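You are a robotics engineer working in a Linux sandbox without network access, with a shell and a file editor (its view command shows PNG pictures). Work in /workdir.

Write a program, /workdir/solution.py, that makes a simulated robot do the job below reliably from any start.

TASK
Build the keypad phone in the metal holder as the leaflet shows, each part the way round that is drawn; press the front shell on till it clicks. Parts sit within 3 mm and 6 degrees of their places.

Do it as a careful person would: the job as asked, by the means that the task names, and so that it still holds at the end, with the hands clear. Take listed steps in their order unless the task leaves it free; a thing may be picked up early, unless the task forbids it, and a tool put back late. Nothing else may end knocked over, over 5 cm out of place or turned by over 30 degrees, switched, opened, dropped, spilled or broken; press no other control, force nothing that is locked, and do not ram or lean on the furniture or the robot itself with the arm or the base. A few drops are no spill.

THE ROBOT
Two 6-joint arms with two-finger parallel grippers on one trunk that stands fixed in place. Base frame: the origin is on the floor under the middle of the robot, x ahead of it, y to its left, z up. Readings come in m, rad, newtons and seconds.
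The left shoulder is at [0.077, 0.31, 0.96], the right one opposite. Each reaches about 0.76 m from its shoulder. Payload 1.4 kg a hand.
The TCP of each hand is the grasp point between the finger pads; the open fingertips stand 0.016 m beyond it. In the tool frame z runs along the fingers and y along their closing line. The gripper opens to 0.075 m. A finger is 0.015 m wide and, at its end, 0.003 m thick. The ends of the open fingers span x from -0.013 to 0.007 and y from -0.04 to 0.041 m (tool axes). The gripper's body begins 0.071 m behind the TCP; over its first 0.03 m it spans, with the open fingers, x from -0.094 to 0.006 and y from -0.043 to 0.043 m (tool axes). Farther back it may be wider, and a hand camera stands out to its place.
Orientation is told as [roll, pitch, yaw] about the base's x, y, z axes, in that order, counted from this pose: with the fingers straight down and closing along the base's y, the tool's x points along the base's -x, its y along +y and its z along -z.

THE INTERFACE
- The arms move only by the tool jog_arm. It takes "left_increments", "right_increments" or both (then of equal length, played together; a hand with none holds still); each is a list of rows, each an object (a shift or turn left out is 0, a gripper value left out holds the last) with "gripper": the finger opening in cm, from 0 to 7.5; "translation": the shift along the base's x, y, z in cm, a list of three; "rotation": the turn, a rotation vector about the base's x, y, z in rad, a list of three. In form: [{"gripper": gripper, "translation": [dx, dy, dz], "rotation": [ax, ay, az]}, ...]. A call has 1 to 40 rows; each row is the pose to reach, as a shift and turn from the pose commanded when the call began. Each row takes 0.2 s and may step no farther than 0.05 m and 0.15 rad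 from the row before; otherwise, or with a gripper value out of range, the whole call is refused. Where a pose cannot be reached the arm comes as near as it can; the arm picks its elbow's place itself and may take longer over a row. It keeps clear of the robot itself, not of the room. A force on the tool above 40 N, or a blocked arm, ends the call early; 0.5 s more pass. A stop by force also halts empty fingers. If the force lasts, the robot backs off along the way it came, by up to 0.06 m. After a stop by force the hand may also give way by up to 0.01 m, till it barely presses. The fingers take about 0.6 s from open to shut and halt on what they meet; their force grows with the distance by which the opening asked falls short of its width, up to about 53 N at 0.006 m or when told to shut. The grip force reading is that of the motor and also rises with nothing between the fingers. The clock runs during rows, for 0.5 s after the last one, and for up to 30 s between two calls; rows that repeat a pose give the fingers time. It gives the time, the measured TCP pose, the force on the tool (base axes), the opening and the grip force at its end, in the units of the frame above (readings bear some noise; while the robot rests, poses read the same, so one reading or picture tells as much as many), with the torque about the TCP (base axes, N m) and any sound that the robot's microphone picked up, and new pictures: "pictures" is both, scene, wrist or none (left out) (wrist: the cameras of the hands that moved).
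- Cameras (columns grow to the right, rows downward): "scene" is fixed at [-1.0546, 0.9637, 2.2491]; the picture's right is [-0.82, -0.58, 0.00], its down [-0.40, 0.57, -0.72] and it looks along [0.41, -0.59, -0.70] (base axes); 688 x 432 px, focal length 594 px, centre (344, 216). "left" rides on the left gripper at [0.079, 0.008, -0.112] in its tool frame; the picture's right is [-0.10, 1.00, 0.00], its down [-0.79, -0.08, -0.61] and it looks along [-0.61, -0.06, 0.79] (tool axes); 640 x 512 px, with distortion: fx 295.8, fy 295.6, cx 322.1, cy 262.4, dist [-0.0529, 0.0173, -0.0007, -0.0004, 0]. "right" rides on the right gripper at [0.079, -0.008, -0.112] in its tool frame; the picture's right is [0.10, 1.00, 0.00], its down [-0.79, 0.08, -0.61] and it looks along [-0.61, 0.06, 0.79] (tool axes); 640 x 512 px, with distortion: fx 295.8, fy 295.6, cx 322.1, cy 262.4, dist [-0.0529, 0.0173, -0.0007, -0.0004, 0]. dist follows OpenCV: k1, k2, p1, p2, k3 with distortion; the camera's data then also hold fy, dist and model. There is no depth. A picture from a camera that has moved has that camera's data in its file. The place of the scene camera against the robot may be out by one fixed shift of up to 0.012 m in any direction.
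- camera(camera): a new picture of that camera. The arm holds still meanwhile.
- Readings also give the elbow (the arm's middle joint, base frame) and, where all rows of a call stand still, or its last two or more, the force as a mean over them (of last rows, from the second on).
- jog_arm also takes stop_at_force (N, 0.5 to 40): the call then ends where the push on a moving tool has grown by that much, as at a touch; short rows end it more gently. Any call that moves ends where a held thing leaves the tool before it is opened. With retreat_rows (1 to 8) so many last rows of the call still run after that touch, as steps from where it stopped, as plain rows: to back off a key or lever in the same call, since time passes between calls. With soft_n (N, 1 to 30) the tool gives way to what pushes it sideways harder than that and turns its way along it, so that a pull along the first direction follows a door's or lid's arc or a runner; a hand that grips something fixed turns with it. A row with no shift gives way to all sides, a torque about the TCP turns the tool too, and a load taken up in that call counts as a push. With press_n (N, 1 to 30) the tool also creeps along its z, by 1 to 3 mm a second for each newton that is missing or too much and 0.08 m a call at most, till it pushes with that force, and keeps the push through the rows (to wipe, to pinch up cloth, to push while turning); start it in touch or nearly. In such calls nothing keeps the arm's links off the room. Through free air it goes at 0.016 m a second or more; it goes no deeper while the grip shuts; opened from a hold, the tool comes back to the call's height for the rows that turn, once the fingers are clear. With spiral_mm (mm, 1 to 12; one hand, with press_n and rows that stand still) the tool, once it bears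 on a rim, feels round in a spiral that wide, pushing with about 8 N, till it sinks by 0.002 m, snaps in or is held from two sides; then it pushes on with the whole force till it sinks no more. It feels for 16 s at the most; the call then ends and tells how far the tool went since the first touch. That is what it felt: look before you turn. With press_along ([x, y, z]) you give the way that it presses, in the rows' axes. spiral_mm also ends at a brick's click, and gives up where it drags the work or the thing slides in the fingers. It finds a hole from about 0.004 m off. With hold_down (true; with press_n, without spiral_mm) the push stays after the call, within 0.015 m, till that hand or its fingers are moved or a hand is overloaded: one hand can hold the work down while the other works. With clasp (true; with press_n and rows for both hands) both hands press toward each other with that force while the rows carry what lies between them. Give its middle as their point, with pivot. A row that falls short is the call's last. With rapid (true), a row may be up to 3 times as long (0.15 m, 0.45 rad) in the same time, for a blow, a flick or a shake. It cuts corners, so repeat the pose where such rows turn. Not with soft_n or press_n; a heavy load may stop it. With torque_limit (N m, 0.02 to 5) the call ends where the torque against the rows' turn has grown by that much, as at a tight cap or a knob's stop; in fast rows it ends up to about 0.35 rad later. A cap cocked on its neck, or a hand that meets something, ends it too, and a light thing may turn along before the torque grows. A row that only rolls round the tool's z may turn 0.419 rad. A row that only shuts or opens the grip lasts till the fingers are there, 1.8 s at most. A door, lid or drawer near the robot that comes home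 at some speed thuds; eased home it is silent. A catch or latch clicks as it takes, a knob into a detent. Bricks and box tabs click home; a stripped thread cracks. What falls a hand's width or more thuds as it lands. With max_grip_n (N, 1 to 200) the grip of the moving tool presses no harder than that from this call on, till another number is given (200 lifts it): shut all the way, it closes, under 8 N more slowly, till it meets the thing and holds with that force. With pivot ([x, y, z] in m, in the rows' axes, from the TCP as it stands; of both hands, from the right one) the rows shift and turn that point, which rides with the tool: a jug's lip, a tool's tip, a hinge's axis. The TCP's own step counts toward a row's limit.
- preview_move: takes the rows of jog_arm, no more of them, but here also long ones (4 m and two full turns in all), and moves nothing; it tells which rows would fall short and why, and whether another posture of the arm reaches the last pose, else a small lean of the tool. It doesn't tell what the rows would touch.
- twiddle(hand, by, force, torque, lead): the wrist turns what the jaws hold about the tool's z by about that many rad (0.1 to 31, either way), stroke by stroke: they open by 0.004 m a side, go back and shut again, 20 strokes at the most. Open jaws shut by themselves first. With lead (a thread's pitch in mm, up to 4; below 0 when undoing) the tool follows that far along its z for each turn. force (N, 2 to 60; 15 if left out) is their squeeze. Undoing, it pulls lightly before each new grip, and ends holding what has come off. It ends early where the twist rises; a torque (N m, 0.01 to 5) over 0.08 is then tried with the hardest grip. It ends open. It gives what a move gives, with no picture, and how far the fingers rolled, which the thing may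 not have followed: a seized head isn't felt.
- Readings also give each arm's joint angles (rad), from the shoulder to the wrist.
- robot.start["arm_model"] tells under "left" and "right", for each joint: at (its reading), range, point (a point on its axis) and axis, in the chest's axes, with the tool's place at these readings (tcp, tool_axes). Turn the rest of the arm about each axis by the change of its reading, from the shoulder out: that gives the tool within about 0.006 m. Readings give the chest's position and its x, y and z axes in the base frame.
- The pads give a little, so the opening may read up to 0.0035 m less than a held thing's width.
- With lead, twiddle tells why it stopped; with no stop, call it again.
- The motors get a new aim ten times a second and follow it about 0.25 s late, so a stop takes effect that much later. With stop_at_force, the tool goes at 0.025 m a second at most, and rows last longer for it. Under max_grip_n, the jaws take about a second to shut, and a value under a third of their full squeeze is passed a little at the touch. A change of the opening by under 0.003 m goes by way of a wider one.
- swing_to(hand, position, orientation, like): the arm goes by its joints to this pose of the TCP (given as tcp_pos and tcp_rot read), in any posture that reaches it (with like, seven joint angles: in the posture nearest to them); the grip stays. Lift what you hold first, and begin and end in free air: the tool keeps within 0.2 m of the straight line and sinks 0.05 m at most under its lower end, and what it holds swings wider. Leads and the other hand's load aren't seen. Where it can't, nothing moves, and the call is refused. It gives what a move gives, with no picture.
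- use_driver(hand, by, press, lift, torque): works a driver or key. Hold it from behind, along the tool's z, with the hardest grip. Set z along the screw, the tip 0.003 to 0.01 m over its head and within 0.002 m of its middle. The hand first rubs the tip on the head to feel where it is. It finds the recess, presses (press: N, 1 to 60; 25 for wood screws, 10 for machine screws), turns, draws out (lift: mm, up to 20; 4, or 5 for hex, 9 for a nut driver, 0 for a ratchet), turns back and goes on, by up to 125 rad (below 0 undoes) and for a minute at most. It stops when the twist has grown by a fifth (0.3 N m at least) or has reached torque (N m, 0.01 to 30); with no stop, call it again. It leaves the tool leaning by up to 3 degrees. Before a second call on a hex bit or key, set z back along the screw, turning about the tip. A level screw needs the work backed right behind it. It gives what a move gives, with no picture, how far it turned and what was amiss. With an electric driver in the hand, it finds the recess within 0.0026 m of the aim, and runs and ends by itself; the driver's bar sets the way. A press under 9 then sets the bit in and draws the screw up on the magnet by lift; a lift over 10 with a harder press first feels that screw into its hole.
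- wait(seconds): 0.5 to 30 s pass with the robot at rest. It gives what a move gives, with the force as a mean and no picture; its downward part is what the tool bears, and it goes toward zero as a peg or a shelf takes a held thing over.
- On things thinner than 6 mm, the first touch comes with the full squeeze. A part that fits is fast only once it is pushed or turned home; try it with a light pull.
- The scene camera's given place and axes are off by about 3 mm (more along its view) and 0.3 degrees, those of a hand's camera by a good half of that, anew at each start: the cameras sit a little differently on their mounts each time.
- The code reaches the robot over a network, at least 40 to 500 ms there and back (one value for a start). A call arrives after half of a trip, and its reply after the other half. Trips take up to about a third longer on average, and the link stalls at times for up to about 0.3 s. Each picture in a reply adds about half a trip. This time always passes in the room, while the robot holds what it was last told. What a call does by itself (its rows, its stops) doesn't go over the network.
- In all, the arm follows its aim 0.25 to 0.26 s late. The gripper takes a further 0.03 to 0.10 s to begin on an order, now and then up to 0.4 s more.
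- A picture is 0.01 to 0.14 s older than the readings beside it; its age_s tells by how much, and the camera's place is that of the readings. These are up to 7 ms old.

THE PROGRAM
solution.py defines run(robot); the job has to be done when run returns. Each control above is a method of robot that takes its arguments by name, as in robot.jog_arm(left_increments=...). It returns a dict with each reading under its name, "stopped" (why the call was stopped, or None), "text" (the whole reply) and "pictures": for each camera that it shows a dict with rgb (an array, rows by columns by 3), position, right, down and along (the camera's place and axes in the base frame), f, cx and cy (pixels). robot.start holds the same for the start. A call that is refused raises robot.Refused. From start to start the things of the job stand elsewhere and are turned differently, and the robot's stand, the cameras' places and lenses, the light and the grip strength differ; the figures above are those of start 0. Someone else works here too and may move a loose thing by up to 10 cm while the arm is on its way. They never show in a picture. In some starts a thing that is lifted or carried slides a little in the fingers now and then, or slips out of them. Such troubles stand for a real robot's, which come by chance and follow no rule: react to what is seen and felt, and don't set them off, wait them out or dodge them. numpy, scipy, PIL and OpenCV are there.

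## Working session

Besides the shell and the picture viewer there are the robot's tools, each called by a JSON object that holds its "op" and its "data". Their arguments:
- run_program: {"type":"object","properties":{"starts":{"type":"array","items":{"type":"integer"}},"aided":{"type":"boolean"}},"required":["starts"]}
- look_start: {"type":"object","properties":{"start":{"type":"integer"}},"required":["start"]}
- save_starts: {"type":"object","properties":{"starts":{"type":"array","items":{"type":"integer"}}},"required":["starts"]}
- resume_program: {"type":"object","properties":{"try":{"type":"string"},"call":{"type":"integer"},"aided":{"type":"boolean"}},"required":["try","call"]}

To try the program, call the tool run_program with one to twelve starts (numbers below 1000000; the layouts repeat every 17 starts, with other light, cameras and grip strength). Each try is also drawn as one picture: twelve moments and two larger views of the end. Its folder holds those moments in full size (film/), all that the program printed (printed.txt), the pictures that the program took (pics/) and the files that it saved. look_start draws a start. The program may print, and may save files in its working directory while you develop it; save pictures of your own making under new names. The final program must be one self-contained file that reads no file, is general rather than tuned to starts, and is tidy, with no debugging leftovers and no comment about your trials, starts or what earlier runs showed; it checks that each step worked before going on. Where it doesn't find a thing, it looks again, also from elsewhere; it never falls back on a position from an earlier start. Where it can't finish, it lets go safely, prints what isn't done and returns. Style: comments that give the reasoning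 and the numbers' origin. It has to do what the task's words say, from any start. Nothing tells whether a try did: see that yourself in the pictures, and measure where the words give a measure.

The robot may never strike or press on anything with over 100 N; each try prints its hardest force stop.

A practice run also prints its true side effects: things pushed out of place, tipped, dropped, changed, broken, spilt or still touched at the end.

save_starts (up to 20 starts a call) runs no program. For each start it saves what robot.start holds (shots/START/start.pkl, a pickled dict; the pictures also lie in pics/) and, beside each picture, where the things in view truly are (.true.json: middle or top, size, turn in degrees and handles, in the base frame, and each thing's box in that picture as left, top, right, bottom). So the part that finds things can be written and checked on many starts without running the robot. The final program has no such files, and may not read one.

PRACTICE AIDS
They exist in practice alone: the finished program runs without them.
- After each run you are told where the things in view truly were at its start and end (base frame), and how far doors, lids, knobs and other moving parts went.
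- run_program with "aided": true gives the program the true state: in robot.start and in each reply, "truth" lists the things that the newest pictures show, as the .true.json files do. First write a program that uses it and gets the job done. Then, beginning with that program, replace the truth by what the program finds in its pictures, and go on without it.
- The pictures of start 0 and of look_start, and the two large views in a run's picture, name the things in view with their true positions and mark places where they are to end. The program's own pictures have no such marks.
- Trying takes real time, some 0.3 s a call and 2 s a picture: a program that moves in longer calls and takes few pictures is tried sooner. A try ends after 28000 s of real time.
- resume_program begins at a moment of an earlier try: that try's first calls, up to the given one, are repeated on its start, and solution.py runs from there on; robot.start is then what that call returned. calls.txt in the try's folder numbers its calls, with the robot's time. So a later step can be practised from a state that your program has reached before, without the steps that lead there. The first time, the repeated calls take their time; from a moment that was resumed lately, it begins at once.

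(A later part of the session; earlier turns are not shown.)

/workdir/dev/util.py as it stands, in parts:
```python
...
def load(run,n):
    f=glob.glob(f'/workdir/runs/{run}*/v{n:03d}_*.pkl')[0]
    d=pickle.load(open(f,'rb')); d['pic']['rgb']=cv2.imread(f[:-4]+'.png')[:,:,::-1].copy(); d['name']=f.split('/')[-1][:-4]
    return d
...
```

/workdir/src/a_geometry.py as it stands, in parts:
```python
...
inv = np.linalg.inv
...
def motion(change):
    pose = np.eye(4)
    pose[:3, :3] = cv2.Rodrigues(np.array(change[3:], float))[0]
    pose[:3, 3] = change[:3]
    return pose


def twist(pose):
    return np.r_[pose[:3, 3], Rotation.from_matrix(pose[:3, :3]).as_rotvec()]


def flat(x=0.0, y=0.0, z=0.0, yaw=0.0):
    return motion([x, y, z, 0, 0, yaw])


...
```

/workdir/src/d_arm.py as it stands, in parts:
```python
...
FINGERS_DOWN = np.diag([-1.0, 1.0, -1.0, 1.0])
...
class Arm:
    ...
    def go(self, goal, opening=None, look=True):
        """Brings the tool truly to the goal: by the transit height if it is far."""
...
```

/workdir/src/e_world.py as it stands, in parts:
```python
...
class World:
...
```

```bash
cd /workdir; cat src/e_world.py src/f_job.py; cat dev/mk.sh dev/addon.py dev/replay.py dev/t_survey.py
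```

```text
# --------------------------------------------------------------------------
# What is where.
# --------------------------------------------------------------------------

class Thing:
    def __init__(self, name, shape, height=STAND, lying=(6, 2)):
        self.name, self.shape = name, shape
        self.height = height         # where its underside is expected,
        self.lying = lying           # and how sure that and its levelness are (mm, degrees)
        self.estimate = None         # its pose in the room, or in the hand that holds it
        self.known = False
        self.hand = None
        self.fit = None              # the fit that confirmed it in the last picture


class World:
    def __init__(self, robot, things):
        self.kalman = Filter()
        self.arms = [Arm(robot, side, self.kalman) for side in ('left', 'right')]
        self.things = things
        for thing in things:
            thing.estimate = self.kalman.add(np.eye(4), np.eye(6))
        self.arm = self.picture = None       # the newest picture, and whose it is

    def locate(self, thing):
        pose, rows = thing.estimate.value, self.kalman.rows(thing.estimate)
        if thing.hand is None:
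            return pose, rows
        tool, tool_rows = thing.hand.tool()
        return tool @ pose, rows + adjoint(inv(pose)) @ tool_rows

    def pose(self, thing):
        return self.locate(thing)[0]

    def relative(self, base, thing):
        """A thing's pose and rows in the axes of a (pose, rows) pair."""
        pose, rows = self.locate(thing)
        pose = inv(base[0]) @ pose
        return pose, rows - adjoint(inv(pose)) @ base[1]

    def hand_over(self, thing, hand):
        """From now on the thing moves with this hand; with None, it stays where it is."""
        self.kalman.recast(thing.estimate, *(self.relative(hand.tool(), thing) if hand else self.locate(thing)))
        thing.hand = hand

    def neighbours(self, pose, distance, but):
        return [thing for thing in self.things if thing.known and thing is not but and
                norm((self.pose(thing) - pose)[:2, 3]) < distance + norm(thing.shape.size[:2]) / 2]

    def visibility(self, thing, pose):
        """A function that tells which of the thing's edge points the newest picture shows."""
        camera, shape = self.arm.camera()[0], thing.shape
        screens = [(gripper_solids(self.arm.opening), self.arm.mount.value, 1.5)]
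        for other in self.neighbours(camera @ pose, norm(shape.size[:2]) / 2 + 50, thing):
            screens.append((other.shape.solids, inv(self.pose(other)) @ camera, 0.4))

        def visible(pose):
            points = mapped(pose, shape.points)
            shown = shape.facing(inv(pose)[:3, 3]) & self.picture.covers(points)
            points *= 1 - 2 / norm(points, axis=1, keepdims=True)    # clear of what it lies on
            for solids, frame, margin in screens:
                shown[shown] = ~hidden(solids, frame[:3, 3], mapped(frame, points[shown]), margin)
            return np.flatnonzero(shown)
        return visible

    def fit_floor(self, shape, pose):
        """The errors of a fit that no number of edge points averages away."""
        distance, size = norm(pose[:3, 3]), norm(shape.size[:2])
        blur = 0.25 * distance / self.picture.focal[0]
        ray = pose[:3, 3] @ pose[:3, :3] / distance
        floor = np.diag([blur] * 3 + [2.5 * blur / size] * 3) ** 2
        floor[:3, :3] += np.outer(ray, ray) * (1.5 * blur * distance / size) ** 2
        return floor

    def take_in(self, fit, shape, predict):
        soften = inv(np.eye(6) + fit.weights @ self.fit_floor(shape, fit.pose))
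        self.kalman.update(predict, fit.pose, soften @ fit.weights, soften @ fit.pull)

    def fit_known(self, thing, leeway=0):
        """A known thing's fit where it is expected, or None."""
        expected, rows = self.relative(self.arm.camera(), thing)
        if norm(expected[:3, 3]) > 330 + thing.shape.size[1]:
            return None
        doubt = self.kalman.doubt(rows) + self.fit_floor(thing.shape, expected) + leeway
        fit = self.picture.fit(thing.shape, expected, doubt, self.visibility(thing, expected))
        return fit if fit and len(fit.found) >= 10 and fit.share > 0.58 and fit.cost < 25 else None

    def track(self, thing, leeway=0):
        """Confirms a known thing; with leeway (a covariance), also if it has moved that much."""
        fit = self.fit_known(thing, leeway)
        if fit:
            self.kalman.loosen(thing.estimate, leeway)
            self.take_in(fit, thing.shape, lambda: self.relative(self.arm.camera(), thing))
            thing.fit = fit
        return fit is not None

    def look(self, arm):
        """Takes in the picture that came with the arm's last move."""
        self.arm, self.picture = arm, Picture(arm.reply['pictures'][arm.side])
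        merits = {}
        for thing in self.things:
            thing.fit = None
            if thing.known and thing.hand in (None, arm):
                fit = self.fit_known(thing)
                merits[thing] = fit.merit if fit else -math.inf
        # The clearest fit goes first: it pins the camera down for the others.
        for thing in sorted(merits, key=merits.get, reverse=True):
            self.track(thing)

    def calibrate(self):
        """The open fingers in the picture tell how the camera sits on the hand."""
        mount, shape = self.arm.mount, fingers_shape(self.arm.opening)

        def predict():
            return inv(mount.value), -adjoint(mount.value) @ self.kalman.rows(mount)
        expected, rows = predict()
        doubt = self.kalman.doubt(rows) + self.fit_floor(shape, expected)
        fit = self.picture.fit(shape, expected, doubt, lambda pose: np.arange(len(shape.points)))
        if fit and fit.share > 0.7:
            self.take_in(fit, shape, predict)
            return True
        return False

    def plausible(self, thing, fit):
        """Whether a fit is good enough to take for the thing, found anew."""
        shape = thing.shape
        if (fit.share < 0.68 or min(fit.shares.values()) < 0.4 or len(fit.shares) < len(shape.groups)
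                or len(fit.shown) < 0.55 * shape.facing(inv(fit.pose)[:3, 3]).sum() or fit.cost > 20):
            return False
        if thing.name == 'keypad':       # the mended phone has the same keys in a green shell
            around = np.array([(x, y, 4) for x in (-22.5, 22.5) for y in range(-20, 21, 5)])
            colours = sample(self.picture.log, self.picture.project(mapped(fit.pose, around)))
            return np.median(colours @ CUES['green']) < 0.2
        return True

    def seek(self, thing, within=lambda pose: True):
        """Searches the whole of the newest picture for a thing."""
        camera, camera_rows = self.arm.camera()
        shape, picture = thing.shape, self.picture
        blocked = np.zeros(picture.rgb.shape[:2], np.float32)
        for side in (-1, 1):
            finger = np.r_[FINGER_POINTS, [(x, y, -60) for x in (9, -60) for y in (0, 26)]]
            finger = (finger + [0, self.arm.opening / 2, 0]) * [1, side, 1]
            pixels = picture.project(mapped(inv(self.arm.mount.value), finger))
            cv2.fillConvexPoly(blocked, cv2.convexHull(pixels.astype(np.int32)), 1)
        blocked = cv2.dilate(blocked, np.ones((7, 7)))
        prior = spread(15, *thing.lying, 15)
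        best = None
        for pose in filter(within, picture.proposals(shape, camera, thing.height, blocked, 5)):
            fits = []
            # An outline looks the same either way round, so both ways compete.
            for yaw in (0, math.pi) if shape.turns == 1 else (0,):
                expected = inv(camera) @ pose @ flat(yaw=yaw)
                unsure = self.kalman.doubt(adjoint(inv(expected)) @ camera_rows)
                # The proposal is where the picture shows the thing, whatever its distance.
                ray = expected[:3, 3] @ expected[:3, :3] / norm(expected[:3, 3])
                scope = spread(0.4 + norm(shape.size) / 80, 0.1, thing.lying[1] / 2, 3)
                scope[:3, :3] += np.outer(ray, ray) * (thing.lying[0] ** 2 + unsure[2, 2]) / 2
                scope[3:5, 3:5] += unsure[3:5, 3:5]
                fits.append(picture.fit(shape, expected, prior + unsure,
                                        self.visibility(thing, expected), scope))
            fit = max(filter(None, fits), key=lambda fit: fit.merit, default=None)
            if fit and self.plausible(thing, fit) and (best is None or fit.merit > best.merit):
                best = fit
        if best is None:
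            return False
        found = camera @ best.pose
        self.kalman.reset(thing.estimate, flat(*found[:2, 3], thing.height, yaw_of(found)), prior)
        thing.known, thing.hand, thing.fit = True, None, best
        self.take_in(best, shape, lambda: self.relative(self.arm.camera(), thing))
        return True


def hand_pose(x, y, z, yaw=0.0, lean=0.0):
    return flat(x, y, z, yaw) @ motion([0, 0, 0, 0, -lean, 0]) @ FINGERS_DOWN


class Job:
    def __init__(self, robot):
        fixed = (0.1, 0.05)
        self.holder = Thing('holder', holder_shape(), PLATE, fixed)
        self.mats = [Thing('left mat', mat_shape(270), TABLE, fixed), Thing('right mat', mat_shape(290), TABLE, fixed)]
        self.parts = [Thing('front shell', front_shape(), MAT + 2, (5, 4)), Thing('main board', board_shape()), Thing('rear shell', rear_shape(), STAND, (6, 10)),
                      Thing('battery', battery_shape()), Thing('keypad', keypad_shape()), Thing('display', display_shape()),
                      Thing('loudspeaker', speaker_shape()), Thing('torch', torch_shape()), Thing('rear camera', lens_shape()),
                      Thing('motor', motor_shape()), Thing('earpiece', earpiece_shape())]
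        self.world = World(robot, [self.holder] + self.mats + self.parts)

    def park(self, arm):
        arm.go(hand_pose(280, -430 * arm.chain.mirror, 920), look=False)


def run(robot):
    job = Job(robot)
    left, right = job.world.arms
    job.park(right)
    for arm in (left, right):
        for x, y, lean in ((270, 150, 0), (390, 170, 0.05), (500, 150, 0.3), (450, 20, 0.2), (330, 30, 0.0), (330, 260, 0), (480, 260, 0.25)):
            arm.go(hand_pose(x, -y * arm.chain.mirror, 885, 0, lean), 75)
        job.park(arm)
    if PROBE:
        for lean in (0, 0.3, 0.6):
            for y in (-100, -200, -300):
                right.go(hand_pose(400, y, 850, 0, lean), look=False)
                r = robot.preview_move(right_increments=[{'translation': [0, 0, -8]}] + [{'translation': [-10 - 0.7 * k, 0, -8]} for k in range(30)])
                print(lean, y, right.command[:3, 3], r['text'][:700])
PROBE = False
#!/bin/bash
cd /workdir; cat src/*.py > dev/main.py; cat dev/main.py dev/addon.py > solution.py; python -c "import ast;ast.parse(open('solution.py').read())"


# ---- development only ----
import pickle, sys, time, traceback
class Recorder:
    def __init__(s, robot):
        s.robot = robot; s.start = robot.start; s.Refused = robot.Refused; s.n = 0; s.f = open('log.pkl', 'wb'); s.dump('start', {}, robot.start)
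    def dump(s, name, k, r):
        r = dict(r); r['pictures'] = {h: {a: b for a, b in p.items() if a != 'rgb'} for h, p in r.get('pictures', {}).items()}
        pickle.dump((s.n, name, k, r, time.time()), s.f); s.f.flush()
    def __getattr__(s, name):
        def call(**k):
            r = getattr(s.robot, name)(**k); s.n += 1; s.dump(name, k, r); return r
        return call
_run = run
def run(robot):
    t = time.time()
    try: _run(Recorder(robot))
    except Exception: traceback.print_exc(file=sys.stdout)
    print('real seconds', round(time.time() - t))
import pickle, glob, json, sys, time, cv2, numpy as np
sys.path.insert(0,'/workdir/dev')
np.set_printoptions(precision=2,suppress=True,linewidth=190)
def read_log(run):
    d=glob.glob(f'/workdir/runs/{run}')[0]; L=[]
    with open(d+'/log.pkl','rb') as f:
        while True:
            try: L.append(pickle.load(f))
            except EOFError: break
    return d,L
class End(BaseException): pass
class Replay:
    class Refused(Exception): pass
    def __init__(s,run):
        s.d,s.L=read_log(run); s.n=0; s.files={}
        for h in('left','right','scene'):
            F=sorted(glob.glob(f'{s.d}/pics/*_{h}.png'),key=lambda f:int(f.split('/')[-1].split('_')[0]))
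            for l,f in zip([l for l in s.L if h in l[3]['pictures']],F): s.files[l[0],h]=f
        s.start=s.reply(0)
    def reply(s,n):
        k,name,kw,r,t=s.L[n]; r=dict(r)
        r['pictures']={h:dict(p,rgb=cv2.imread(s.files[k,h])[:,:,::-1].copy()) for h,p in r['pictures'].items()}
        return r
    def __getattr__(s,name):
        if name.startswith('_'): raise AttributeError(name)
        def call(**k):
            s.n+=1
            if s.n>=len(s.L): raise End('log ends')
            kk=s.L[s.n][2]
            if s.L[s.n][1]!=name or set(kk)!=set(k): raise End(f'diverged at {s.n}: {set(kk)} vs {set(k)}')
            return s.reply(s.n)
        return call
NAMES={'rear shell':'rear shell','small battery':'battery','loudspeaker':'loudspeaker','rear camera':'rear camera','vibration motor':'motor','torch module':'torch','main board':'main board','display module':'display','earpiece':'earpiece','keypad':'keypad','front shell':'front shell'}
def truth(start):
    T={}
    for f in glob.glob(f'/workdir/shots/{start%17}/pics/*.true.json'):
        for t in json.load(open(f))['things']:
            if t['name'] in NAMES: T[NAMES[t['name']]]=t
    return T
def overlay(world,scale=2,things=None):
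    from main import mapped,inv
    pic=world.picture; im=cv2.resize(pic.rgb.astype(np.uint8),None,fx=scale,fy=scale,interpolation=cv2.INTER_CUBIC)
    cam=inv(world.arm.camera()[0])
    for t in things or world.things:
        if not t.known: continue
        pose=cam@world.pose(t); shown=world.visibility(t,pose)(pose)
        if not len(shown): continue
        for i,p in zip(shown,pic.project(mapped(pose,t.shape.points[shown]))):
            c=(255,255,0) if t.fit is None else (0,255,0) if i in t.fit.found else (255,0,255)
            u=np.round((p+.5)*scale-.5).astype(int); im[u[1],u[0]]=c
            if scale>1: im[u[1]:u[1]+2,u[0]:u[0]+2]=c
    return im
def save(f,im): cv2.imwrite(f,np.ascontiguousarray(im[:,:,::-1]))
def tile(ims,c):
    h=max(i.shape[0] for i in ims); w=max(i.shape[1] for i in ims); r=(len(ims)+c-1)//c
    M=np.zeros((h*r,w*c,3),np.uint8)
    for k,i in enumerate(ims): M[(k//c)*h:(k//c)*h+i.shape[0],(k%c)*w:(k%c)*w+i.shape[1]]=i
    return M
from replay import *
from main import *
import main
run=sys.argv[1]; R=Replay(run); job=Job(R); w=job.world; left,right=w.arms; ims=[]
job.park(right)
for arm in (left,right):
    for k,(x,y,lean) in enumerate(((270, 150, 0), (390, 170, 0.05), (500, 150, 0.3), (450, 20, 0.2), (330, 30, 0.0), (330, 260, 0), (480, 260, 0.25))):
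        arm.go(hand_pose(x,-y*arm.chain.mirror,885,0,lean),75); t=time.time()
        w.look(arm); ok=w.calibrate(); t1=time.time()-t
        s=' '.join(f'{t.name[:7]}:{t.fit.share:.2f}/{t.fit.cost:.0f}' for t in w.things if t.fit); new=''
        for th in [job.holder]+job.parts[:3]+job.mats+job.parts[3:]:
            within=(lambda p:p[1,3]>30) if th is job.mats[0] else (lambda p:p[1,3]<30) if th is job.mats[1] else (lambda p:True)
            if not th.known and w.seek(th,within): new+=f' {th.name[:7]}:{th.fit.share:.2f},{min(th.fit.shares.values()):.2f}/{th.fit.cost:.0f}'
        print(arm.side[0],k,ok,f'{t1:.1f} {time.time()-t:.1f}s',s,'| NEW',new)
        ims.append(overlay(w,1))
    job.park(arm)
T=truth(int(run.split('start')[1]))
for th in w.things:
    if not th.known: print(th.name,'MISSING'); continue
    p,rows=w.locate(th); t=T.get(th.name)
    print(f'{th.name:12s}',p[:3,3],round(yaw_of(p)/DEGREE,1),round(tilt_of(p)/DEGREE,1),'sd z',np.sqrt(w.kalman.doubt(rows)[2,2]).round(2),t and (t['centre'][:2],t['foot_top_z'][0],t['yaw'],t['tilt']))
save('/tmp/a.png',tile(ims[:4]+ims[7:12],3))
```

```bash
cd /workdir; bash dev/mk.sh; cd dev; python t_survey.py 008_start16; cat ../shots/16/pics/000_scene.true.json | head -c 2500; ls ../runs/008_start16 ../runs/008_start16/pics
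```

```text
l 0 True 0.0 3.4s  | NEW  battery:0.96,0.90/0
l 1 True 0.0 3.3s battery:0.98/1 | NEW  left ma:1.00,1.00/0 torch:0.75,0.42/0 rear ca:0.81,0.75/0 motor:0.95,0.92/0
l 2 True 0.1 2.9s left ma:1.00/1 torch:0.84/0 rear ca:1.00/1 motor:0.96/0 | NEW  holder:0.89,0.81/2 loudspe:1.00,1.00/1
l 3 True 0.1 2.9s holder:0.82/5 left ma:1.00/1 battery:1.00/1 loudspe:1.00/0 torch:0.77/0 rear ca:0.94/1 | NEW  rear sh:0.82,0.62/0 earpiec:0.70,0.44/1
l 4 True 0.1 2.0s holder:0.97/1 left ma:0.92/0 rear sh:0.81/0 battery:0.95/1 | NEW 
l 5 True 0.1 1.5s holder:0.88/3 left ma:1.00/0 battery:0.96/0 | NEW 
l 6 True 0.1 1.7s holder:0.91/0 left ma:1.00/1 battery:1.00/1 loudspe:1.00/1 rear ca:0.87/0 | NEW 
r 0 True 0.2 1.7s left ma:0.96/5 | NEW 
r 1 True 0.2 2.2s left ma:0.63/1 | NEW  front s:0.91,0.50/4 right m:0.91,0.91/3 display:0.97,0.85/0
r 2 True 0.2 1.2s right m:0.95/2 front s:0.96/1 | NEW  keypad:0.86,0.44/0
r 3 True 0.3 0.7s left ma:0.70/0 right m:1.00/1 front s:0.94/4 keypad:0.75/1 display:0.88/1 | NEW 
r 4 True 0.2 0.6s left ma:0.91/1 right m:1.00/4 display:0.78/3 | NEW 
r 5 True 0.2 0.5s right m:1.00/0 front s:0.58/2 display:0.92/1 | NEW 
r 6 True 0.2 0.6s right m:0.95/5 front s:0.91/2 keypad:0.78/1 display:0.98/1 | NEW 
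holder       [510.22 -19.86 749.98] -89.9 0.0 sd z 0.1 None
left mat     [497.07 126.03 740.02] 92.2 0.0 sd z 0.1 None
right mat    [ 486.28 -185.75  740.  ] 90.7 0.0 sd z 0.1 None
front shell  [ 551.41 -169.28  743.51] 93.7 0.2 sd z 0.54 ([0.574, -0.169], 0.744, 93.0, 0)
main board MISSING
rear shell   [ 466.1  -114.78  752.42] -177.2 0.4 sd z 1.07 ([0.46, -0.114], 0.752, -177.0, 0)
battery      [405.82 167.34 752.4 ] 92.2 0.6 sd z 0.46 ([0.401, 0.167], 0.752, 92.0, 0)
keypad       [ 542.96 -230.27  751.82] -89.3 0.6 sd z 0.62 ([0.565, -0.23], 0.752, -90.0, 0)
display      [ 387.86 -231.82  752.19] 90.5 0.1 sd z 0.49 ([0.41, -0.23], 0.752, 90.0, 0)
loudspeaker  [485.51 170.43 752.11] 2.4 1.0 sd z 0.53 ([0.481, 0.17], 0.752, 2.0, 0)
torch        [559.03  88.28 752.2 ] 3.1 0.8 sd z 0.73 ([0.554, 0.088], 0.752, 2.0, 0)
rear camera  [540.54 172.47 752.38] 1.3 1.2 sd z 0.6 ([0.536, 0.172], 0.752, -88.0, 0)
motor        [593.43 174.67 754.04] 38.7 0.4 sd z 2.78 ([0.591, 0.174], 0.752, -88.0, 0)
earpiece     [ 491.2  -230.82  751.85] 90.2 0.3 sd z 4.91 ([0.485, -0.23], 0.752, -90.0, 0)
{"time_s": 0.0, "things": [{"name": "rear shell", "centre": [0.46, -0.114, 0.758], "size": [0.052, 0.122, 0.012], "yaw": -177.0, "tilt": 0, "foot_top_z": [0.752, 0.764], "box": [159, 171, 190, 195]}, {"name": "small battery", "centre": [0.401, 0.167, 0.755], "size": [0.036, 0.052, 0.007], "yaw": 92.0, "tilt": 0, "foot_top_z": [0.752, 0.759], "box": [122, 229, 134, 240]}, {"name": "loudspeaker", "centre": [0.481, 0.17, 0.755], "size": [0.024, 0.013, 0.007], "yaw": 2.0, "tilt": 0, "foot_top_z": [0.752, 0.759]}, {"name": "rear camera", "centre": [0.536, 0.172, 0.755], "size": [0.012, 0.012, 0.007], "yaw": -88.0, "tilt": 0, "foot_top_z": [0.752, 0.759]}, {"name": "vibration motor", "centre": [0.591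, 0.174, 0.755], "size": [0.012, 0.012, 0.007], "yaw": -88.0, "tilt": 0, "foot_top_z": [0.752, 0.759]}, {"name": "torch module", "centre": [0.554, 0.088, 0.755], "size": [0.016, 0.008, 0.007], "yaw": 2.0, "tilt": 0, "foot_top_z": [0.752, 0.759]}, {"name": "main board", "centre": [0.43, -0.135, 0.754], "size": [0.041, 0.111, 0.003], "yaw": -90.0, "tilt": 0, "foot_top_z": [0.752, 0.755], "box": [172, 177, 198, 192]}, {"name": "display module", "centre": [0.41, -0.23, 0.754], "size": [0.035, 0.043, 0.005], "yaw": 90.0, "tilt": 0, "foot_top_z": [0.752, 0.757], "box": [198, 167, 212, 176]}, {"name": "earpiece", "centre": [0.485, -0.23, 0.754], "size": [0.014, 0.007, 0.005], "yaw": -90.0, "tilt": 0, "foot_top_z": [0.752, 0.757]}, {"name": "keypad", "centre": [0.565, -0.23, 0.756], "size": [0.036, 0.046, 0.008], "yaw": -90.0, "tilt": 0, "foot_top_z": [0.752, 0.76], "box": [169, 153, 183, 163]}, {"name": "front shell", "centre": [0.574, -0.169, 0.75], "size": [0.052, 0.122, 0.013], "yaw": 93.0, "tilt": 0, "foot_top_z": [0.744, 0.757], "box": [148, 157, 180, 176]}, {"name": "parts rest", "centre": [0.51, -0.185, 0.746], "size": [0.17, 0.29, 0.012], "yaw": -90.0, "tilt": 0, "foot_top_z": [0.74, 0.752], "box": [137, 148, 220, 197]}, {"name": "mended phone", "centre": [0.455, -0.36, 0.748], "size": [0.05, 0.118, 0.017], "yaw": -86.0, "tilt": 0, "foot_top_z": [0.74, 0.757], "box": [203, 143, 233, 160]}, {"name": "boxed charger", "centre": [0.595, -0.36, 0.749], "size": [0.052, 0.074, 0.019], "yaw": -95.0, "tilt": 0, "foot_top_z": [0.74, 0.759], "box": [185, 132, 203, 148]}, {"name": "brown mailer left inner wall", "centre": [0.455, -0.481, 0.741], "handles": [[0.455, -0.46, 0.741]], "moves": "turns", "axis": [1.0, 0.0, 0.0], "pivot": [0.455, -0.509, 0.741], "now": -0.0, "shut_ope../runs/008_start16:
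calls.txt
film
film.png
log.pkl
pics
printed.txt
solution.py

../runs/008_start16/pics:
000_left.json
000_left.png
000_right.json
000_right.png
000_scene.json
000_scene.png
002_left.json
002_left.png
004_left.json
004_left.png
005_left.json
005_left.png
007_left.json
007_left.png
008_left.json
008_left.png
010_left.json
010_left.png
011_left.json
011_left.png
014_right.json
014_right.png
016_right.json
016_right.png
017_right.json
017_right.png
019_right.json
019_right.png
020_right.json
020_right.png
022_right.json
022_right.png
023_right.json
023_right.png
```

View /tmp/a.png

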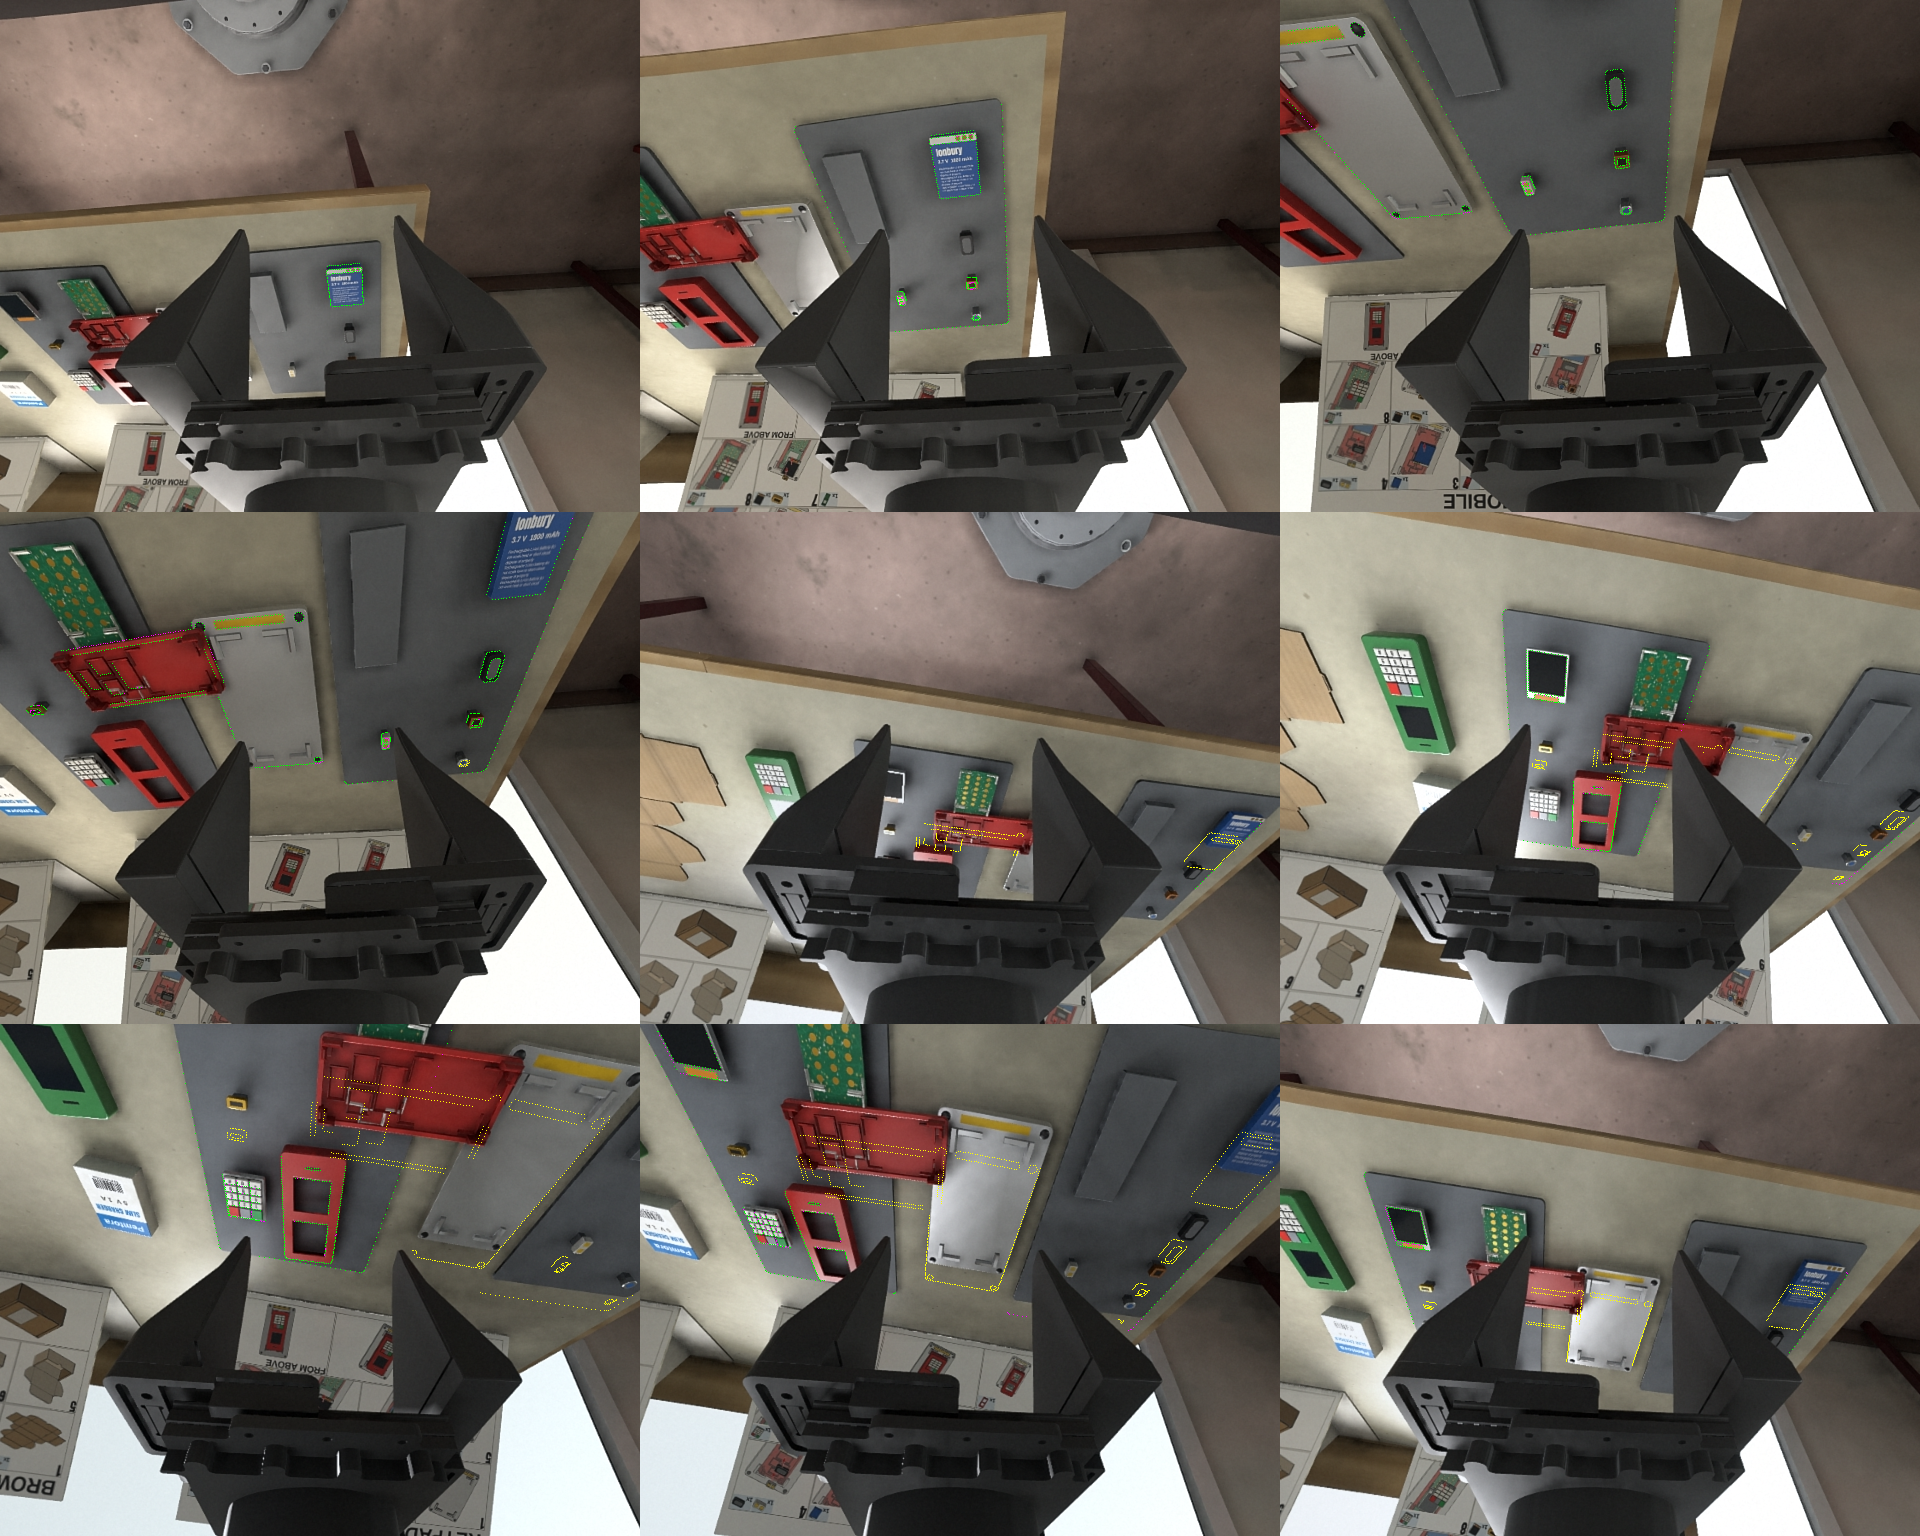

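```bash
cd /workdir; python - <<'E'
import json,glob
seen={}
for s in range(17):
    T={}
    for f in glob.glob(f'shots/{s}/pics/*.true.json'):
        for t in json.load(open(f))['things']: T.setdefault(t['name'],t)
    if s==0: print(list(T))
    def f(n):
        t=T.get(n); 
        return '   -   ' if not t else '%3.0f,%4.0f,%4.0f'%(t['centre'][0]*1e3,t['centre'][1]*1e3,t['yaw'])
    print(s,' | '.join(f(n) for n in('rear shell','small battery','loudspeaker','torch module','rear camera','vibration motor','main board','display module','earpiece','keypad','front shell','parts rest')))
E
cat dev/layouts.py | head -30; cat runs/008_start16/calls.txt | head -5
```

```text
['rear shell', 'small battery', 'loudspeaker', 'rear camera', 'vibration motor', 'torch module', 'main board', 'display module', 'keypad', 'front shell', 'brown mailer left front ear', 'brown mailer left inner wall', 'brown mailer left wall top', 'mended phone', 'brown mailer left outer wall', 'brown mailer front wall']
0 523,   0, 158 | 386, 190,  89 | 466, 189,  -1 | 535, 102,  -1 | 521, 188, -91 | 576, 187, -91 | 483,-125, -92 | 459,-219,  88 |    -    | 614,-225, -92 | 638,-134, -92 |    -   
1 515,  49, 103 | 421, 293,  90 |    -    | 571, 208,   0 | 556, 293, -90 | 611, 292, -90 | 421, -42, -94 | 394,-136,  86 | 469,-141, -94 | 549,-147, -94 | 575, -56, -94 |    -   
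2 445, -77, -68 | 322, 137,  85 | 401, 131,  -5 | 464,  40,  -5 | 456, 126, -95 | 511, 122, -95 | 335,-215, -88 | 319,-310,  92 | 394,-307, -88 | 474,-304, -88 | 490,-211, -88 | 408,  85, -95
3 346, -48,  -3 | 315, 240,  90 | 395, 240,   0 | 465, 155,   0 | 450, 240, -90 | 505, 240, -90 | 330, -87, -92 | 307,-181,  88 | 382,-183, -92 | 462,-186, -92 | 485, -95, -92 | 405, 195, -90
4 429, -18,  91 | 282, 238,  87 | 361, 234,  -3 | 428, 146,  -3 | 416, 232, -93 | 471, 230, -93 | 354,-104, -97 | 322,-195,  83 | 396,-205, -97 | 476,-215, -97 | 507,-126, -97 | 427,-163, -97
5 395,  26, -18 | 344, 168,  93 | 424, 172,   3 | 499,  91,   3 | 479, 175, -87 | 534, 178, -87 | 389,-163, -88 | 371,-259,  92 | 446,-257, -88 | 526,-255, -88 | 519,-149,  97 |    -   
6 330,  92, -75 | 315, 290,  90 | 395, 290,   0 | 465, 205,   0 | 450, 290, -90 |    -    | 326, -44, -97 | 295,-136,  83 | 369,-145, -97 | 449,-155, -97 | 484, -43,  62 | 405, 245, -90
7 413, 231, 103 | 345, 324,  94 | 424, 329,   4 | 500, 250,   4 | 479, 333, -86 | 534, 337, -86 | 409,  19,-101 | 371, -70,  79 | 445, -85,-101 | 524,-100,-101 | 545,   8, 110 |    -   
8 439, -28,  82 | 365, 140,  90 | 445, 140,   0 | 515,  55,   0 | 500, 140, -90 | 555, 140, -90 | 408,-218, -93 | 383,-311,  87 | 458,-315, -93 | 538,-320, -93 | 563,-229, -93 | 485,-272, -93
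9 462, -35, -91 | 436, 175,  92 | 516, 178,   2 | 589,  95,   2 | 571, 179, -88 | 626, 181, -88 | 406,-147, -89 | 387,-242,  91 | 462,-241, -89 | 542,-239, -89 | 561,-147, -89 |    -   
10 375, 131, 166 | 315, 340,  90 | 395, 340,   0 | 465, 255,   0 | 450, 340, -90 | 505, 340, -90 | 372, -10, -85 | 359,-106,  95 | 434,-100, -85 | 514, -94, -85 | 526,   0, -85 |    -   
11 465, -30, 179 | 288, 185,  92 | 368, 187,   2 | 441, 105,   2 | 423, 189, -88 | 478, 191, -88 | 314,-145, -94 | 287,-239,  86 | 362,-244, -94 | 442,-250, -94 | 468,-159, -94 |    -   
12 397,  88, -51 | 315, 290,  90 | 395, 290,   0 | 465, 205,   0 | 450, 290, -90 | 505, 290, -90 | 330, -35, -90 | 310,-130,  90 | 385,-130, -90 | 465,-130, -90 | 544,  22, 103 | 410, -85, -90
13 271,  30,-108 | 265, 240,  90 | 345, 240,   0 | 415, 155,   0 | 400, 240, -90 | 455, 240, -90 | 250,-120, -92 | 227,-215,  88 | 302,-217, -92 | 382,-220, -92 | 399,-102, -98 | 329,-173, -92
14 311,-122,-137 | 300, 171,  92 | 380, 174,   2 | 453,  91,   2 | 435, 176, -88 | 490, 178, -88 | 296,-154, -88 | 280,-249,  92 | 355,-247, -88 | 435,-244, -88 | 468,-180,  97 | 392, 129, -88
15 323, 138, 109 | 313, 219,  96 | 393, 227,   6 | 471, 150,   6 | 447, 233, -84 | 502, 238, -84 | 334, -84, -90 | 313,-179,  90 | 388,-179, -90 | 468,-180, -90 | 476, -74,  70 | 413,-135, -90
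16 460,-114,-177 | 401, 167,  92 | 481, 170,   2 | 554,  88,   2 | 536, 172, -88 | 591, 174, -88 | 430,-135, -90 | 410,-230,  90 | 485,-230, -90 | 565,-230, -90 | 574,-169,  93 | 510,-185, -90
from util import *
import json
ims=[]
for s in range(17):
    th={}
    for f in glob.glob(f'/workdir/shots/{s}/pics/*.true.json'):
        for t in json.load(open(f))['things']:
            th[(t['name'],tuple(t['centre']))]=t
    im=np.full((330,600,3),255,np.uint8)
    P=lambda x,y:(int(300-y*500),int(330-(x-0.12)*500))
    for x in (.2,.3,.4,.5,.6,.7): cv2.line(im,P(x,.6),P(x,-.6),(225,225,225)); cv2.putText(im,str(x),P(x,.6),0,.35,(0,0,0))
    for y in (-.5,-.3,0,.3,.5): cv2.line(im,P(0,y),P(1,y),(225,225,225))
    for (n,_),t in th.items():
        c=t['centre']
        col={'rear shell':(255,0,0),'front shell':(200,0,200),'main board':(0,160,0),'parts rest':(130,130,130)}.get(n,(0,0,255) if n in('small battery','loudspeaker','rear camera','vibration motor','torch module','display module','earpiece','keypad') else (160,110,0))
        if 'size' in t and 'yaw' in t:
            a=np.radians(t['yaw']); R=np.array([[np.cos(a),-np.sin(a)],[np.sin(a),np.cos(a)]])
            Q=np.array([[-1,-1],[1,-1],[1,1],[-1,1]])*np.array(t['size'][:2])/2@R.T+c[:2]
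            cv2.polylines(im,[np.array([P(*q) for q in Q])],True,col,1,cv2.LINE_AA)
            if 'shell' in n: cv2.circle(im,P(*(R@[0,.05]+c[:2])),3,col,-1)
        else: cv2.circle(im,P(*c[:2]),3,col,-1)
        if n=='rear shell': cv2.putText(im,f"{s} rear z{t['foot_top_z']} tilt {t['tilt']}",(50,14),0,.45,(0,0,0))
        if n=='front shell': cv2.putText(im,f"front z{t['foot_top_z']} tilt {t['tilt']}",(330,14),0,.45,(0,0,0))
    cv2.rectangle(im,(0,0),(599,329),(0,0,0)); ims.append(im)
save('/tmp/l1.png',tile(ims[:9],3)); save('/tmp/l2.png',tile(ims[9:],3))
1 4.7 s jog_arm
2 9.6 s jog_arm
3 13.5 s jog_arm
4 17.1 s jog_arm
5 20.7 s jog_arm
```

```bash
cd /workdir; cat src/a_geometry.py src/b_shapes.py src/c_vision.py src/d_arm.py src/e_world.py > solution.py; cat >> solution.py <<'E'

def hand_pose(x, y, z, yaw=0.0, lean=0.0):
    return flat(x, y, z, yaw) @ motion([0, 0, 0, 0, -lean, 0]) @ FINGERS_DOWN
def run(robot):
    w = World(robot, []); left, right = w.arms
    right.go(hand_pose(350, -200, 850), look=False)
    def ok(p):
        r = robot.preview_move(right_increments=[{'translation': ((p - right.command)[:3, 3] / 10).tolist(), 'rotation': twist(p @ inv(right.command))[3:].tolist()}])
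        return r
    r = ok(hand_pose(300, -200, 800)); print({k: v for k, v in r.items() if k != 'pictures'})
    for yaw, lean in ((0, 0), (0, .3), (1.3, 0), (-1.3, 0)):
      for y in (-50, -150, -300):
        for z in (770, 825):
            rows = [{'translation': ((p - right.command)[:3, 3] / 10).tolist(), 'rotation': twist(p @ inv(right.command))[3:].tolist()} for p in [hand_pose(x, y, z, yaw, lean) for x in range(300, 120, -10)]]
            print(yaw, lean, y, z, robot.preview_move(right_increments=rows)['text'][:420].replace('\n', ' '))
E
```

```text
(no output)
```

{"op": "run_program", "data": {"starts": [1]}}

```text
start 1: the program ran to its end; ended at 6 s after 26 calls; force stops 0; side effects: none; picture: runs/009_start1/film.png
truly, at the start (base frame, m): rear shell middle [0.515, 0.049, 0.76], turned 103.0 degrees; small battery middle [0.421, 0.293, 0.755], turned 90.0 degrees; rear camera middle [0.556, 0.293, 0.755], turned -90.0 degrees; vibration motor middle [0.611, 0.292, 0.755], turned -90.0 degrees; torch module middle [0.571, 0.208, 0.755], turned 0.0 degrees; main board middle [0.421, -0.042, 0.754], turned -94.0 degrees; display module middle [0.394, -0.136, 0.754], turned 86.0 degrees; earpiece middle [0.469, -0.141, 0.754], turned -94.0 degrees; keypad middle [0.549, -0.147, 0.756], turned -94.0 degrees; front shell middle [0.575, -0.056, 0.75], turned -94.0 degrees; brown mailer left front ear middle [0.376, -0.455, 0.741], turned to -0.0 degrees (shut 90.0, open 0.0); brown mailer front wall middle [0.375, -0.565, 0.741], turned to 0.0 degrees (shut 90.0, open 0.0); brown mailer left outer wall middle [0.455, -0.445, 0.741], turned to -0.0 degrees (shut 90.0, open 0.0); brown mailer left wall top middle [0.455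, -0.412, 0.741], turned to -0.0 degrees (shut 90.0, open 0.0); brown mailer left inner wall middle [0.455, -0.381, 0.741], turned to -0.0 degrees (shut 90.0, open 0.0); brown mailer middle [0.455, -0.565, 0.741], turned -90.0 degrees
truly, at the end (base frame, m): rear shell middle [0.515, 0.049, 0.76], turned 103.0 degrees; small battery middle [0.421, 0.293, 0.755], turned 90.0 degrees; rear camera middle [0.556, 0.293, 0.755], turned -90.0 degrees; vibration motor middle [0.611, 0.292, 0.755], turned -90.0 degrees; torch module middle [0.571, 0.208, 0.755], turned 0.0 degrees; main board middle [0.421, -0.042, 0.754], turned -94.0 degrees; display module middle [0.394, -0.136, 0.754], turned 86.0 degrees; earpiece middle [0.469, -0.141, 0.754], turned -94.0 degrees; keypad middle [0.549, -0.147, 0.756], turned -94.0 degrees; front shell middle [0.575, -0.056, 0.75], turned -94.0 degrees; mended phone middle [0.455, -0.26, 0.748], turned -86.0 degrees; parts rest middle [0.497, -0.098, 0.746], turned -94.0 degrees; brown mailer left inner wall middle [0.455, -0.381, 0.741], turned to -0.0 degrees (shut 90.0, open 0.0); brown mailer left wall top middle [0.455, -0.412, 0.741], turned to -0.0 degrees (shut 90.0, open 0.0); boxed charger middle [0.595, -0.26, 0.749], turned -95.0 degrees; brown mailer left front ear middle [0.376, -0.455, 0.741], turned to -0.0 degrees (shut 90.0, open 0.0)
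truly, parts that move: brown mailer left front ear turns from 90 (shut) to 0 (open) degrees: -0 at the start, -0 to -0 on the way, -0 at the end; brown mailer front wall turns from 90 (shut) to 0 (open) degrees: 0 at the start, 0 to 0 on the way, 0 at the end; brown mailer left outer wall turns from 90 (shut) to 0 (open) degrees: -0 at the start, -0 to -0 on the way, -0 at the end; brown mailer left wall top turns from 90 (shut) to 0 (open) degrees: -0 at the start, -0 to -0 on the way, -0 at the end; brown mailer left inner wall turns from 90 (shut) to 0 (open) degrees: -0 at the start, -0 to -0 on the way, -0 at the end
, 13, 14, 15, 16, 17, 18 (row 9: the arm would meet the robot's body; short by 0.008 m and 0.0 rad; no clear posture reaches the last pose from here)
1.3 0 -50 825 right hand would fall short: row 10, 11, 12, 13, 14, 15, 16, 17, 18 (row 10: the arm would meet the robot's body; short by 0.008 m and 0.0 rad; no clear posture reaches the last pose from here)
1.3 0 -150 770 right hand would fall short: row 9, 10, 11, 12, 13, 14, 15, 16, 17, 18 (row 9: the arm would meet the robot's body; short by 0.008 m and 0.0 rad; no clear posture reaches the last pose from here)
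1.3 0 -150 825 right hand would fall short: row 10, 11, 12, 13, 14, 15, 16, 17, 18 (row 10: the arm would meet the robot's body; short by 0.008 m and 0.0 rad; no clear posture reaches the last pose from here)
1.3 0 -300 770 right hand would fall short: row 9, 10, 11, 12, 13, 14, 15, 16, 17, 18 (row 9: the arm would meet the robot's body; short by 0.008 m and 0.0 rad; no clear posture reaches the last pose from here)
1.3 0 -300 825 right hand would fall short: row 10, 11, 12, 13, 14, 15, 16, 17, 18 (row 10: the arm would meet the robot's body; short by 0.008 m and 0.0 rad; no clear posture reaches the last pose from here)
-1.3 0 -50 770 right hand would fall short: row 5, 6, 7, 8, 9, 10, 11, 12, 13, 14, 15, 16, 17, 18 (row 5: joint 6 at its end (1 is at the shoulder); short by 0.006 m and 0.0 rad; no clear posture reaches the last pose from here)
-1.3 0 -50 825 right hand would fall short: row 5, 6, 7, 8, 9, 10, 11, 12, 13, 14, 15, 16, 17, 18 (row 5: joint 6 at its end (1 is at the shoulder); short by 0.005 m and 0.0 rad; no clear posture reaches the last pose from here)
-1.3 0 -150 770 right hand would fall short: row 9, 10, 11, 12, 13, 14, 15, 16, 17, 18 (row 9: the arm would meet the robot's body; short by 0.008 m and 0.0 rad; no clear posture reaches the last pose from here)
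-1.3 0 -150 825 right hand would fall short: row 10, 11, 12, 13, 14, 15, 16, 17, 18 (row 10: the arm would meet the robot's body; short by 0.008 m and 0.0 rad; no clear posture reaches the last pose from here)
-1.3 0 -300 770 right hand would fall short: row 9, 10, 11, 12, 13, 14, 15, 16, 17, 18 (row 9: the arm would meet the robot's body; short by 0.008 m and 0.0 rad; no clear posture reaches the last pose from here)
-1.3 0 -300 825 right hand would fall short: row 10, 11, 12, 13, 14, 15, 16, 17, 18 (row 10: the arm would meet the robot's body; short by 0.008 m and 0.0 rad; no clear posture reaches the last pose from here)
```

```bash
cd /workdir; sed -E 's/right hand would fall short: row ([0-9]+)[0-9, ]*/\1 /; s/; no clear.*//' runs/009_start1/printed.txt | cut -c1-330; python - <<'E'
import pickle
s=pickle.load(open('/workdir/shots/0/start.pkl','rb'))
print(s['arm_model']['right'])
E
```

```text
{'stopped': None, 'text': 'every row is in reach', 'every row is in reach': ''}
0 0 -50 770 15 (row 15: the arm would meet the robot's body; short by 0.012 m and 0.0 rad
0 0 -50 825 15 (row 15: the arm would meet the robot's body; short by 0.012 m and 0.0 rad
0 0 -150 770 15 (row 15: the arm would meet the robot's body; short by 0.013 m and 0.0 rad
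0 0 -150 825 15 (row 15: the arm would meet the robot's body; short by 0.012 m and 0.0 rad
0 0 -300 770 11 (row 11: the arm would meet the robot's body; short by 0.006 m and 0.0 rad
0 0 -300 825 9 (row 9: the arm would meet the robot's body; short by 0.009 m and 0.0 rad
0 0.3 -50 770 2 (row 2: the arm would meet the robot's body; short by 0.009 m and 0.0 rad
0 0.3 -50 825 14 (row 14: the arm would meet the robot's body; short by 0.012 m and 0.0 rad
0 0.3 -150 770 2 (row 2: the arm would meet the robot's body; short by 0.008 m and 0.0 rad
0 0.3 -150 825 14 (row 14: the arm would meet the robot's body; short by 0.012 m and 0.0 rad
0 0.3 -300 770 2 (row 2: the arm would meet the robot's body; short by 0.008 m and 0.0 rad
0 0.3 -300 825 7 (row 7: the arm would meet the robot's body; short by 0.004 m and 0.0 rad
1.3 0 -50 770 9 (row 9: the arm would meet the robot's body; short by 0.008 m and 0.0 rad
1.3 0 -50 825 10 (row 10: the arm would meet the robot's body; short by 0.008 m and 0.0 rad
1.3 0 -150 770 9 (row 9: the arm would meet the robot's body; short by 0.008 m and 0.0 rad
1.3 0 -150 825 10 (row 10: the arm would meet the robot's body; short by 0.008 m and 0.0 rad
1.3 0 -300 770 9 (row 9: the arm would meet the robot's body; short by 0.008 m and 0.0 rad
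1.3 0 -300 825 10 (row 10: the arm would meet the robot's body; short by 0.008 m and 0.0 rad
-1.3 0 -50 770 5 (row 5: joint 6 at its end (1 is at the shoulder); short by 0.006 m and 0.0 rad
-1.3 0 -50 825 5 (row 5: joint 6 at its end (1 is at the shoulder); short by 0.005 m and 0.0 rad
-1.3 0 -150 770 9 (row 9: the arm would meet the robot's body; short by 0.008 m and 0.0 rad
-1.3 0 -150 825 10 (row 10: the arm would meet the robot's body; short by 0.008 m and 0.0 rad
-1.3 0 -300 770 9 (row 9: the arm would meet the robot's body; short by 0.008 m and 0.0 rad
-1.3 0 -300 825 10 (row 10: the arm would meet the robot's body; short by 0.008 m and 0.0 rad
{'at': [-0.61017, 0.08151, 0.0, 1.72002, 1.32977, 1.58109, -0.61104], 'range': [[-2.58309, 3.01942], [-1.53589, 2.05949], [0.0, 0.0], [0.03491, 3.05433], [-1.53589, 1.53589], [0.03491, 3.10669], [-2.05949, 2.05949]], 'point': [[0.06, -0.3, -0.0409], [0.0764, -0.3114, 0.0], [0.0764, -0.3114, 0.0], [0.094, -0.3238, 0.2631], [0.3008, -0.4683, 0.2655], [0.3337, -0.4914, 0.1919], [0.3014, -0.4692, 0.1562]], 'axis': [[0.0, 0.0, 1.0], [0.573, 0.8196, 0.0], [0.0, 0.0, 0.0], [0.573, 0.8196, 0.0], [0.573, 0.8196, 0.0], [-0.8195, 0.573, -0.0102], [0.0024, -0.0143, -0.9999]], 'slides': [False, False, False, False, False, False, False], 'tcp': [0.2578, -0.4712, 0.0251], 'tool_axes': [[-1.0, -0.0008, -0.0024], [-0.0008, 0.9999, -0.0143], [0.0024, -0.0143, -0.9999]]}
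```

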